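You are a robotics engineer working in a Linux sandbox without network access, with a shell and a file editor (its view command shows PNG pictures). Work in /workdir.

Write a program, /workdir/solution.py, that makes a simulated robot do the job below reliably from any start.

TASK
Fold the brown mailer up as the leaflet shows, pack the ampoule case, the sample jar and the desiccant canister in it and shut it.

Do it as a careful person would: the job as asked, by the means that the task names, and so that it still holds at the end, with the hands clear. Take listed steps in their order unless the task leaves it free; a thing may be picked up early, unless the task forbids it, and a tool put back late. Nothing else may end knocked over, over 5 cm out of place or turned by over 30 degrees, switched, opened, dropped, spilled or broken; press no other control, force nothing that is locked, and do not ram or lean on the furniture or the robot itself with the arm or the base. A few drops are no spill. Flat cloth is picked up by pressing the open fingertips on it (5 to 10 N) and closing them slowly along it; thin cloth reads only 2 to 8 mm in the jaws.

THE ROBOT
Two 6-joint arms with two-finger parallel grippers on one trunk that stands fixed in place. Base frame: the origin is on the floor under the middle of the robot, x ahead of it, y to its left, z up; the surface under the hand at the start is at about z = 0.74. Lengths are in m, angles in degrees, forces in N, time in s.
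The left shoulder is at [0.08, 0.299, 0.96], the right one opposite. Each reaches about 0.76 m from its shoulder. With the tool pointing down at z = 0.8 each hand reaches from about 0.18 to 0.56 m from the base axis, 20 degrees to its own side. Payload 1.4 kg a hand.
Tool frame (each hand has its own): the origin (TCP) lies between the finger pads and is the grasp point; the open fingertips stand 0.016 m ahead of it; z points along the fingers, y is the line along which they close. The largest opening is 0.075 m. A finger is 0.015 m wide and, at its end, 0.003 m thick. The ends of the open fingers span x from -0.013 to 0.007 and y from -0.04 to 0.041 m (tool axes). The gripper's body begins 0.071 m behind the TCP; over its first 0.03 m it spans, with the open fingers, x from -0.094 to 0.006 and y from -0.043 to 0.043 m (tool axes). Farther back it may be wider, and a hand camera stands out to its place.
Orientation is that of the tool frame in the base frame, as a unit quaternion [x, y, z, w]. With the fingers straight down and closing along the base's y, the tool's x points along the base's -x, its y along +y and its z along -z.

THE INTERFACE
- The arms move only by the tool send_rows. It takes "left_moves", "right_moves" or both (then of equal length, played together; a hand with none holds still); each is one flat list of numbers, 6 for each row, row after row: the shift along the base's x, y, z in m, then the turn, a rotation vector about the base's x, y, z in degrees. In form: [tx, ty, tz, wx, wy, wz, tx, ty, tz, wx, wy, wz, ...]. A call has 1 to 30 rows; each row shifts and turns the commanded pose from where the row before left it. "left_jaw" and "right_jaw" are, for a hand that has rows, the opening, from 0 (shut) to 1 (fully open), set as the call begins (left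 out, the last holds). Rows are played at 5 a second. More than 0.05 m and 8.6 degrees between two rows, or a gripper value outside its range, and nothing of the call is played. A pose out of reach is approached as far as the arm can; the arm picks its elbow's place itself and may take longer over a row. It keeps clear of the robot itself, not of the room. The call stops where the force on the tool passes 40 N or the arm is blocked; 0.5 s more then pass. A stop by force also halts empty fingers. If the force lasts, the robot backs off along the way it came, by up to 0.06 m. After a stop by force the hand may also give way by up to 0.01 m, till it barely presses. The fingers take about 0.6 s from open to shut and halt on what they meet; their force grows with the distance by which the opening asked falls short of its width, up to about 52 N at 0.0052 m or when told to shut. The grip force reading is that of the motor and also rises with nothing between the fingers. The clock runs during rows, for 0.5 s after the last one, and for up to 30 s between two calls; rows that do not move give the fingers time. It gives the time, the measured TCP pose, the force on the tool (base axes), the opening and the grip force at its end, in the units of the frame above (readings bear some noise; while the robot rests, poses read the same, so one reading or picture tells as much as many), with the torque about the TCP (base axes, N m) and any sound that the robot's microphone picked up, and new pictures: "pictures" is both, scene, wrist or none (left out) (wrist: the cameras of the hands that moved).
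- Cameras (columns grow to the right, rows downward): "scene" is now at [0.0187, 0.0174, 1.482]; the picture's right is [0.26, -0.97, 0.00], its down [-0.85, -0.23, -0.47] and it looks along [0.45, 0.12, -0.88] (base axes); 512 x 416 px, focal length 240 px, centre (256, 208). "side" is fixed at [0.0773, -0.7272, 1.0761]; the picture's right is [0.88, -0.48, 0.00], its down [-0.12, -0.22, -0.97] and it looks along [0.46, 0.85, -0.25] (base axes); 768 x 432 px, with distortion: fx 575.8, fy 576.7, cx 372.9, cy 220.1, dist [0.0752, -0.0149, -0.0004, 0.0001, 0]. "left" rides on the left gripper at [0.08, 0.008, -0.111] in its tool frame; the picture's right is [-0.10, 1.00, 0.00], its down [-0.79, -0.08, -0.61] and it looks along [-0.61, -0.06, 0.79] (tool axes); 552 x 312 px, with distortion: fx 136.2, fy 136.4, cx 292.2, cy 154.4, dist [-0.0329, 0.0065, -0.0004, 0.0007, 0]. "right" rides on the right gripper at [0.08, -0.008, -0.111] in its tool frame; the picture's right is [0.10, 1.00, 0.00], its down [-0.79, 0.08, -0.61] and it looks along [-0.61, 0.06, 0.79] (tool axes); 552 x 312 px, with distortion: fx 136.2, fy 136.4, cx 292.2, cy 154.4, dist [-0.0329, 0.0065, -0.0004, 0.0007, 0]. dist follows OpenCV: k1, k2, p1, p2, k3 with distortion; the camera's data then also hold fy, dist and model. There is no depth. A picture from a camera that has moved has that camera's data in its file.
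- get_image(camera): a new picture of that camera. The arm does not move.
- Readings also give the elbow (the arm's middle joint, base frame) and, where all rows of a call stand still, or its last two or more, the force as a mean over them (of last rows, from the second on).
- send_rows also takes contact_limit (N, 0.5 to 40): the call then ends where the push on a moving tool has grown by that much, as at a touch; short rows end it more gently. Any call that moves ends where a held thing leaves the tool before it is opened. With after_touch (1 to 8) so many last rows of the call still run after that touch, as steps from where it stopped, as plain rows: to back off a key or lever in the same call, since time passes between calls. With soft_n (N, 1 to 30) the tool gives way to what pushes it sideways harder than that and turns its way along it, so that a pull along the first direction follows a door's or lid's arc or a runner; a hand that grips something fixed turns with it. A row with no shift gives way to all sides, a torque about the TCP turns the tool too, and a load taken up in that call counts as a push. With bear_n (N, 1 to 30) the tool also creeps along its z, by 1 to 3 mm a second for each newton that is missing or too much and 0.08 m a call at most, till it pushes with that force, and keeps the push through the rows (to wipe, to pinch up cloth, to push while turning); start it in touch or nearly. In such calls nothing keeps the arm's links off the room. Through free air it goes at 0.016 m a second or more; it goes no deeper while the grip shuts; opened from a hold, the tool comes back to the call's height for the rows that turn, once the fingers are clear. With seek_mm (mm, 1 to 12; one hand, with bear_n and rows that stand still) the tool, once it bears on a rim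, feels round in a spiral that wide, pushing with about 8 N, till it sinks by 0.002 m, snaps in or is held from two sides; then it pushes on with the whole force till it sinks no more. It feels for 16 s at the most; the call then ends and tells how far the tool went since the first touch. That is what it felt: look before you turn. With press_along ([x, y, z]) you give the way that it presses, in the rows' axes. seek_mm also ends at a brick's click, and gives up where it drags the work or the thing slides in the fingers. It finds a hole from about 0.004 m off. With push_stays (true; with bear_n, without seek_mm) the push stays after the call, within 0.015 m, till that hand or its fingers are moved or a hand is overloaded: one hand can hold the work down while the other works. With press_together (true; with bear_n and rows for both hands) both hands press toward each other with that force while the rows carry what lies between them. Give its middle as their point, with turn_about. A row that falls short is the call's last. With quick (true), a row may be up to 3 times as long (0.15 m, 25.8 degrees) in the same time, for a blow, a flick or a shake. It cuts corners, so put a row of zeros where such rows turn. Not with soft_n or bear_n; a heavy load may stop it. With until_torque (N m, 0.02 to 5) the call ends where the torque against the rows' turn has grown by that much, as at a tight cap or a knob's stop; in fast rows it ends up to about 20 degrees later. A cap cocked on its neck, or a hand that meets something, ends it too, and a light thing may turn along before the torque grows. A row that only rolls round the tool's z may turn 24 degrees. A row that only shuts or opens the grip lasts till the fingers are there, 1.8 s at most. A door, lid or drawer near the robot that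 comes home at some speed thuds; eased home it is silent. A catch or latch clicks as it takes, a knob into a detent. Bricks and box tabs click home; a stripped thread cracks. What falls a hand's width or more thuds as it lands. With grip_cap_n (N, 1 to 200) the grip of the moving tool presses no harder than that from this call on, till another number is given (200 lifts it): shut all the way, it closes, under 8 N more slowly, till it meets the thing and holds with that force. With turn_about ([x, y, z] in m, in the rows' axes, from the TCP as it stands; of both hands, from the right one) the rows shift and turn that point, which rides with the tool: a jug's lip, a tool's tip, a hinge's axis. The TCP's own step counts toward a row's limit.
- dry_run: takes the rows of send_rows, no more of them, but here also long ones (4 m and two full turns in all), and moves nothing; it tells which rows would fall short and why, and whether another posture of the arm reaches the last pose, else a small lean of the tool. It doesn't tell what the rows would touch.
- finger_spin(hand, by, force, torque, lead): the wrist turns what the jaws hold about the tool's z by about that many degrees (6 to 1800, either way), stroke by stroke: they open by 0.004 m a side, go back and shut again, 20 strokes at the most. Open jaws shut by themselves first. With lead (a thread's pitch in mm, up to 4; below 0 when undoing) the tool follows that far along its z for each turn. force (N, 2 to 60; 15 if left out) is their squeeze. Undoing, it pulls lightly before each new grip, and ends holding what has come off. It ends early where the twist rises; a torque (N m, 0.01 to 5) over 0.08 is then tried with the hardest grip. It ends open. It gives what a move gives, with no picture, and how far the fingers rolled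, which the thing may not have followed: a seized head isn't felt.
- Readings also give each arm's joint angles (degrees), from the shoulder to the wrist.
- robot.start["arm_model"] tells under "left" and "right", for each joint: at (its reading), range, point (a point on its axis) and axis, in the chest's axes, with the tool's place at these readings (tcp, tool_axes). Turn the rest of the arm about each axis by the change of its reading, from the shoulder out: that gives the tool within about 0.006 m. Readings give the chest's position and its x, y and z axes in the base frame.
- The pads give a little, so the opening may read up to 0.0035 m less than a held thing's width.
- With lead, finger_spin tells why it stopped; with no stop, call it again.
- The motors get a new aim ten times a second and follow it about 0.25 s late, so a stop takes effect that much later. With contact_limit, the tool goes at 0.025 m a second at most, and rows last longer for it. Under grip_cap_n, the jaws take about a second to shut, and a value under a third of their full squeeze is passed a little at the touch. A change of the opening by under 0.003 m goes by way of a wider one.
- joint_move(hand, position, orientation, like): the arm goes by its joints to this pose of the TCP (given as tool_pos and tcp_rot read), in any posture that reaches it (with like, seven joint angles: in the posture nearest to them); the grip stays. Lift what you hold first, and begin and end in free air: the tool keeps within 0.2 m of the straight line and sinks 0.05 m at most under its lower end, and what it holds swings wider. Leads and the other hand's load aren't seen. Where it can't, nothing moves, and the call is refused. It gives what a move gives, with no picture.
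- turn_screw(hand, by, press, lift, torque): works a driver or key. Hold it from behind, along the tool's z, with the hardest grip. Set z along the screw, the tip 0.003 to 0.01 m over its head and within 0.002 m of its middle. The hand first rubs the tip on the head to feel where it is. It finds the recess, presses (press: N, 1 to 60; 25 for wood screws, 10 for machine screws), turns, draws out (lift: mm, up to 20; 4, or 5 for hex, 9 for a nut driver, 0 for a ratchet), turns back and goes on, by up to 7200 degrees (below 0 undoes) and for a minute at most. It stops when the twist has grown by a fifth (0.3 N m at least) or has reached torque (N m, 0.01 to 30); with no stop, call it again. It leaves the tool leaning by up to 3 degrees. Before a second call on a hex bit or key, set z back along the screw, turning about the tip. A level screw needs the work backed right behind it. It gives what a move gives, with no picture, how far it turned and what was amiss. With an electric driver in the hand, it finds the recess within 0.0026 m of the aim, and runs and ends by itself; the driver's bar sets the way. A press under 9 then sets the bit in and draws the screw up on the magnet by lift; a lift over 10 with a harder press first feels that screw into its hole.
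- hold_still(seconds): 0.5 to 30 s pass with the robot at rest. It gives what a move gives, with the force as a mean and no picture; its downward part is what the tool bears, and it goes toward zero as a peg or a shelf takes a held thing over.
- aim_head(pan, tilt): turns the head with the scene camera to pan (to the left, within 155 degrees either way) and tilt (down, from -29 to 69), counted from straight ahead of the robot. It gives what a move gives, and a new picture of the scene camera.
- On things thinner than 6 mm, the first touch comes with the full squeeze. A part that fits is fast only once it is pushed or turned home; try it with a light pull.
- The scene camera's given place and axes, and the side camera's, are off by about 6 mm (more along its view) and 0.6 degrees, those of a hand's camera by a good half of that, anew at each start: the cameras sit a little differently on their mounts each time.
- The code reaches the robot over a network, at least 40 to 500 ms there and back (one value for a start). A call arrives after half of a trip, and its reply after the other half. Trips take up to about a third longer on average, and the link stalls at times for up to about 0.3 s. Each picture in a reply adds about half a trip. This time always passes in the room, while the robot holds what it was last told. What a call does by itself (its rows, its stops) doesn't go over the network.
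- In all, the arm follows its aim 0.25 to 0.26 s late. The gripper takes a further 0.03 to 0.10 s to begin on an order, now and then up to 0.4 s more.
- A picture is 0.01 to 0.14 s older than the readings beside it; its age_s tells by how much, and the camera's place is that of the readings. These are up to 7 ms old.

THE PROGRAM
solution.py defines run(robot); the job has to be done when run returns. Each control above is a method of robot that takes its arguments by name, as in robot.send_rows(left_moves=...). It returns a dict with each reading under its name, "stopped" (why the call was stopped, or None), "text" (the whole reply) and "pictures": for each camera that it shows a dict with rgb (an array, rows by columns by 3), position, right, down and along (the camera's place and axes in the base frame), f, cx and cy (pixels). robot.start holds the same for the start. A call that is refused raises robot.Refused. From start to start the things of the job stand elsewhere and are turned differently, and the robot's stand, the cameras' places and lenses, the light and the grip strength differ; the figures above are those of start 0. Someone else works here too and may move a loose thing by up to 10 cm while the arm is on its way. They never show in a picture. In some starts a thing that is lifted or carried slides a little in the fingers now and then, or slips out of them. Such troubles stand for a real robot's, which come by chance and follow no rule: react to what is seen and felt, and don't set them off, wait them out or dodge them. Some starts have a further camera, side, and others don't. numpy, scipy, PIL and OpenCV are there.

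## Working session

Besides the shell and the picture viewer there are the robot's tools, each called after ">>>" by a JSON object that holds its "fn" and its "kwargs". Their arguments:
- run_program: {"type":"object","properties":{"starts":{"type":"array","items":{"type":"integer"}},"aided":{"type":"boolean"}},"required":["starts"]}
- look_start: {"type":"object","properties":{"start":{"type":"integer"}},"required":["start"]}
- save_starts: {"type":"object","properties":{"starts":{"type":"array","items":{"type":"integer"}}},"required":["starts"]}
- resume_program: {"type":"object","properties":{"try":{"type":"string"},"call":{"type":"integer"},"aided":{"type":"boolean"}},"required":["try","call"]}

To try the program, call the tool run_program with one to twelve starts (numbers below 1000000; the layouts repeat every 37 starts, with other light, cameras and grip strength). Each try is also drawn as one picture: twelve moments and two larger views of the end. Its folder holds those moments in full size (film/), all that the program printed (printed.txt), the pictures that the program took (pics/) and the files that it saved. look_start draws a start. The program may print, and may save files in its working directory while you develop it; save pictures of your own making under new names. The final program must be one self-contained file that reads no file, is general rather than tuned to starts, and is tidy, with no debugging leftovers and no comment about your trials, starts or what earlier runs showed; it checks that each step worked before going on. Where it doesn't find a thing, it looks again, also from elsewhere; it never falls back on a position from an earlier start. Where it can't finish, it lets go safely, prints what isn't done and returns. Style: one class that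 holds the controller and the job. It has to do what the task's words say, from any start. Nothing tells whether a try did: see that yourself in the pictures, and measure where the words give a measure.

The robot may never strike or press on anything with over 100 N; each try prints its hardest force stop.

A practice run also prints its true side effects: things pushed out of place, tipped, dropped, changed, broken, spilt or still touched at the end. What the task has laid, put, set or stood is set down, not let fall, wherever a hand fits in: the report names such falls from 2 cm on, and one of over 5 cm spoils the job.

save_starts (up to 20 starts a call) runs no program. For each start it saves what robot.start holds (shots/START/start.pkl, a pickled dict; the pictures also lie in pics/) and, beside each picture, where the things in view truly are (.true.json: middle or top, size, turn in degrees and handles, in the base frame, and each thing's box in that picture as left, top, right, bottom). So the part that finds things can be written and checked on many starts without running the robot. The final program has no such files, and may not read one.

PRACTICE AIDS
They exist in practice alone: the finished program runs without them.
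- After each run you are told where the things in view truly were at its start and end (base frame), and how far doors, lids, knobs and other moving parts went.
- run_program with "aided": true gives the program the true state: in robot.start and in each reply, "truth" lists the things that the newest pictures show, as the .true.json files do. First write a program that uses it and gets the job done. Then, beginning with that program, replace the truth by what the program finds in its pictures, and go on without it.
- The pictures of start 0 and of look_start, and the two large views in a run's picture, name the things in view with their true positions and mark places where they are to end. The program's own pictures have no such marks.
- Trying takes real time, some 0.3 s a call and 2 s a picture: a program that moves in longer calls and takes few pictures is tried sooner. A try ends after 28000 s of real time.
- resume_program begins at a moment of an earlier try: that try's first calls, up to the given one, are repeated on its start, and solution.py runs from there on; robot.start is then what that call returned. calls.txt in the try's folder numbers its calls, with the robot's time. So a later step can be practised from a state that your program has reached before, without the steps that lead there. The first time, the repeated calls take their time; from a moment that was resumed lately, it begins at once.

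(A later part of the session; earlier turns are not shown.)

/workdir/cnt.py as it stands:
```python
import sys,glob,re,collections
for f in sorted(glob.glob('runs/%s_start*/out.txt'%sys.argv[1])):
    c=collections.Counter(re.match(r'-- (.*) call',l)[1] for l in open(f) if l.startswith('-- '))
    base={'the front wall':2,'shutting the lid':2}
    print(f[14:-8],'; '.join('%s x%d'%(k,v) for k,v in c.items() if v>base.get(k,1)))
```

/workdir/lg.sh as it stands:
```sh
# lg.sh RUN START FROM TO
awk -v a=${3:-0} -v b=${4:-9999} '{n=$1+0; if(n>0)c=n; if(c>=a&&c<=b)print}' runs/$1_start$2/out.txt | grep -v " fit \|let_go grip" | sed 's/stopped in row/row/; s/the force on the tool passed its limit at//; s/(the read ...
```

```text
truly, parts that move: brown mailer right front ear turns from 90 (shut) to 0 (open) degrees: -0 at the start, -75.9 to 152.9 on the way, 89.5 at the end; brown mailer front wall turns from 90 (shut) to 0 (open) degrees: 0 at the start, 0 to 160.2 on the way, 89.9 at the end; brown mailer right lid wing turns from 90 (shut) to 0 (open) degrees: 0 at the start, 0 to 172 on the way, 98.4 at the end; brown mailer right back ear turns from 90 (shut) to 0 (open) degrees: 0 at the start, -76 to 164.4 on the way, 89.4 at the end; brown mailer right outer wall turns from 90 (shut) to 0 (open) degrees: -0 at the start, -0 to 90.5 on the way, 89.5 at the end; brown mailer right wall top turns from 90 (shut) to 0 (open) degrees: -0 at the start, -0 to 99.4 on the way, 82.3 at the end; brown mailer lid turns from 90 (shut) to 0 (open) degrees: -0 at the start, -85.2 to 98.6 on the way, 98.4 at the end; brown mailer right inner wall turns from 90 (shut) to 0 (open) degrees: -0 at the start, -0 to 110.9 on the way, 96.9 at the end
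The mailer is folded, packed and shut.

start 77: the program ran to its end; ended at 1014 s after 374 calls; force stops 0; side effects: none; picture: runs/079_start77/film.png
truly, at the start (base frame, m): brown mailer middle [0.541, 0.011, 0.741], turned 114.0 degrees; ampoule case middle [0.358, -0.259, 0.749], turned 34.0 degrees; brown mailer inside top [0.537, 0.009, 0.743], turned 114.0 degrees; sample jar middle [0.476, 0.342, 0.752], turned -127.0 degrees; desiccant canister middle [0.371, 0.154, 0.748], turned 103.0 degrees; brown mailer right inner wall middle [0.465, 0.181, 0.741], turned to 0.0 degrees (shut 90.0, open 0.0); brown mailer right back ear middle [0.42, 0.081, 0.741], turned to 0.0 degrees (shut 90.0, open 0.0); brown mailer right wall top middle [0.478, 0.152, 0.741], turned to 0.0 degrees (shut 90.0, open 0.0); brown mailer right lid wing middle [0.348, 0.037, 0.741], turned to 0.0 degrees (shut 90.0, open 0.0); brown mailer right outer wall middle [0.491, 0.122, 0.741], turned to -0.0 degrees (shut 90.0, open 0.0); brown mailer tuck flap middle [0.32, -0.088, 0.741], turned to -0.0 degrees (shut 90.0, open 0.0); brown mailer lid middle [0.391, -0.056, 0.741], turned to -0.0 degrees (shut 90.0, open 0.0); brown mailer left lid wing middle [0.432, -0.151, 0.741], turned to 0.0 degrees (shut 90.0, open 0.0); brown mailer right front ear middle [0.569, 0.148, 0.741], turned to -0.0 degrees (shut 90.0, open 0.0); brown mailer back wall middle [0.465, -0.023, 0.741], turned to -0.0 degrees (shut 90.0, open 0.0); brown mailer left back ear middle [0.513, -0.126, 0.741], turned to 0.0 degrees (shut 90.0, open 0.0)
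truly, at the end (base frame, m): brown mailer middle [0.45, 0.059, 0.741], turned -91.0 degrees; ampoule case middle [0.456, 0.02, 0.752], turned -1.0 degrees; brown mailer inside top [0.454, 0.059, 0.743], turned -91.0 degrees; sample jar middle [0.467, 0.096, 0.755], turned -132.0 degrees; desiccant canister middle [0.43, 0.067, 0.751], turned 127.0 degrees; brown mailer left wall top middle [0.45, 0.149, 0.8], turned to 88.5 degrees (shut 90.0, open 0.0); brown mailer left front ear middle [0.419, 0.149, 0.77], turned to 89.4 degrees (shut 90.0, open 0.0); brown mailer left outer wall middle [0.45, 0.152, 0.771], turned to 89.5 degrees (shut 90.0, open 0.0); brown mailer left inner wall middle [0.45, 0.145, 0.771], turned to 90.9 degrees (shut 90.0, open 0.0); brown mailer left lid wing middle [0.458, 0.138, 0.776], turned to 98.6 degrees (shut 90.0, open 0.0); brown mailer left back ear middle [0.483, 0.149, 0.771], turned to 89.4 degrees (shut 90.0, open 0.0); hose plug middle [0.445, -0.445, 0.747], turned -180.0 degrees; hose plug middle [0.49, -0.405, 0.747], turned -180.0 degrees; brown mailer lid middle [0.457, 0.059, 0.797], turned to 98.0 degrees (shut 90.0, open 0.0); brown mailer front wall middle [0.395, 0.059, 0.77], turned to 88.2 degrees (shut 90.0, open 0.0); hose plug middle [0.4, -0.49, 0.747], turned -180.0 degrees
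truly, parts that move: brown mailer right inner wall turns from 90 (shut) to 0 (open) degrees: 0 at the start, 0 to 110.6 on the way, 97.2 at the end; brown mailer right back ear turns from 90 (shut) to 0 (open) degrees: 0 at the start, -74.7 to 171.9 on the way, 89.5 at the end; brown mailer right wall top turns from 90 (shut) to 0 (open) degrees: 0 at the start, 0 to 99.5 on the way, 82 at the end; brown mailer right lid wing turns from 90 (shut) to 0 (open) degrees: 0 at the start, 0 to 172 on the way, 98.6 at the end; brown mailer right outer wall turns from 90 (shut) to 0 (open) degrees: -0 at the start, -0 to 90.5 on the way, 89.5 at the end; brown mailer tuck flap turns from 90 (shut) to 0 (open) degrees: -0 at the start, -1.6 to 116.4 on the way, 80.7 at the end; brown mailer lid turns from 90 (shut) to 0 (open) degrees: -0 at the start, -82.2 to 98.1 on the way, 98 at the end; brown mailer left lid wing turns from 90 (shut) to 0 (open) degrees: 0 at the start, 0 to 172 on the way, 98.6 at the end
The mailer is folded, packed and shut.
```

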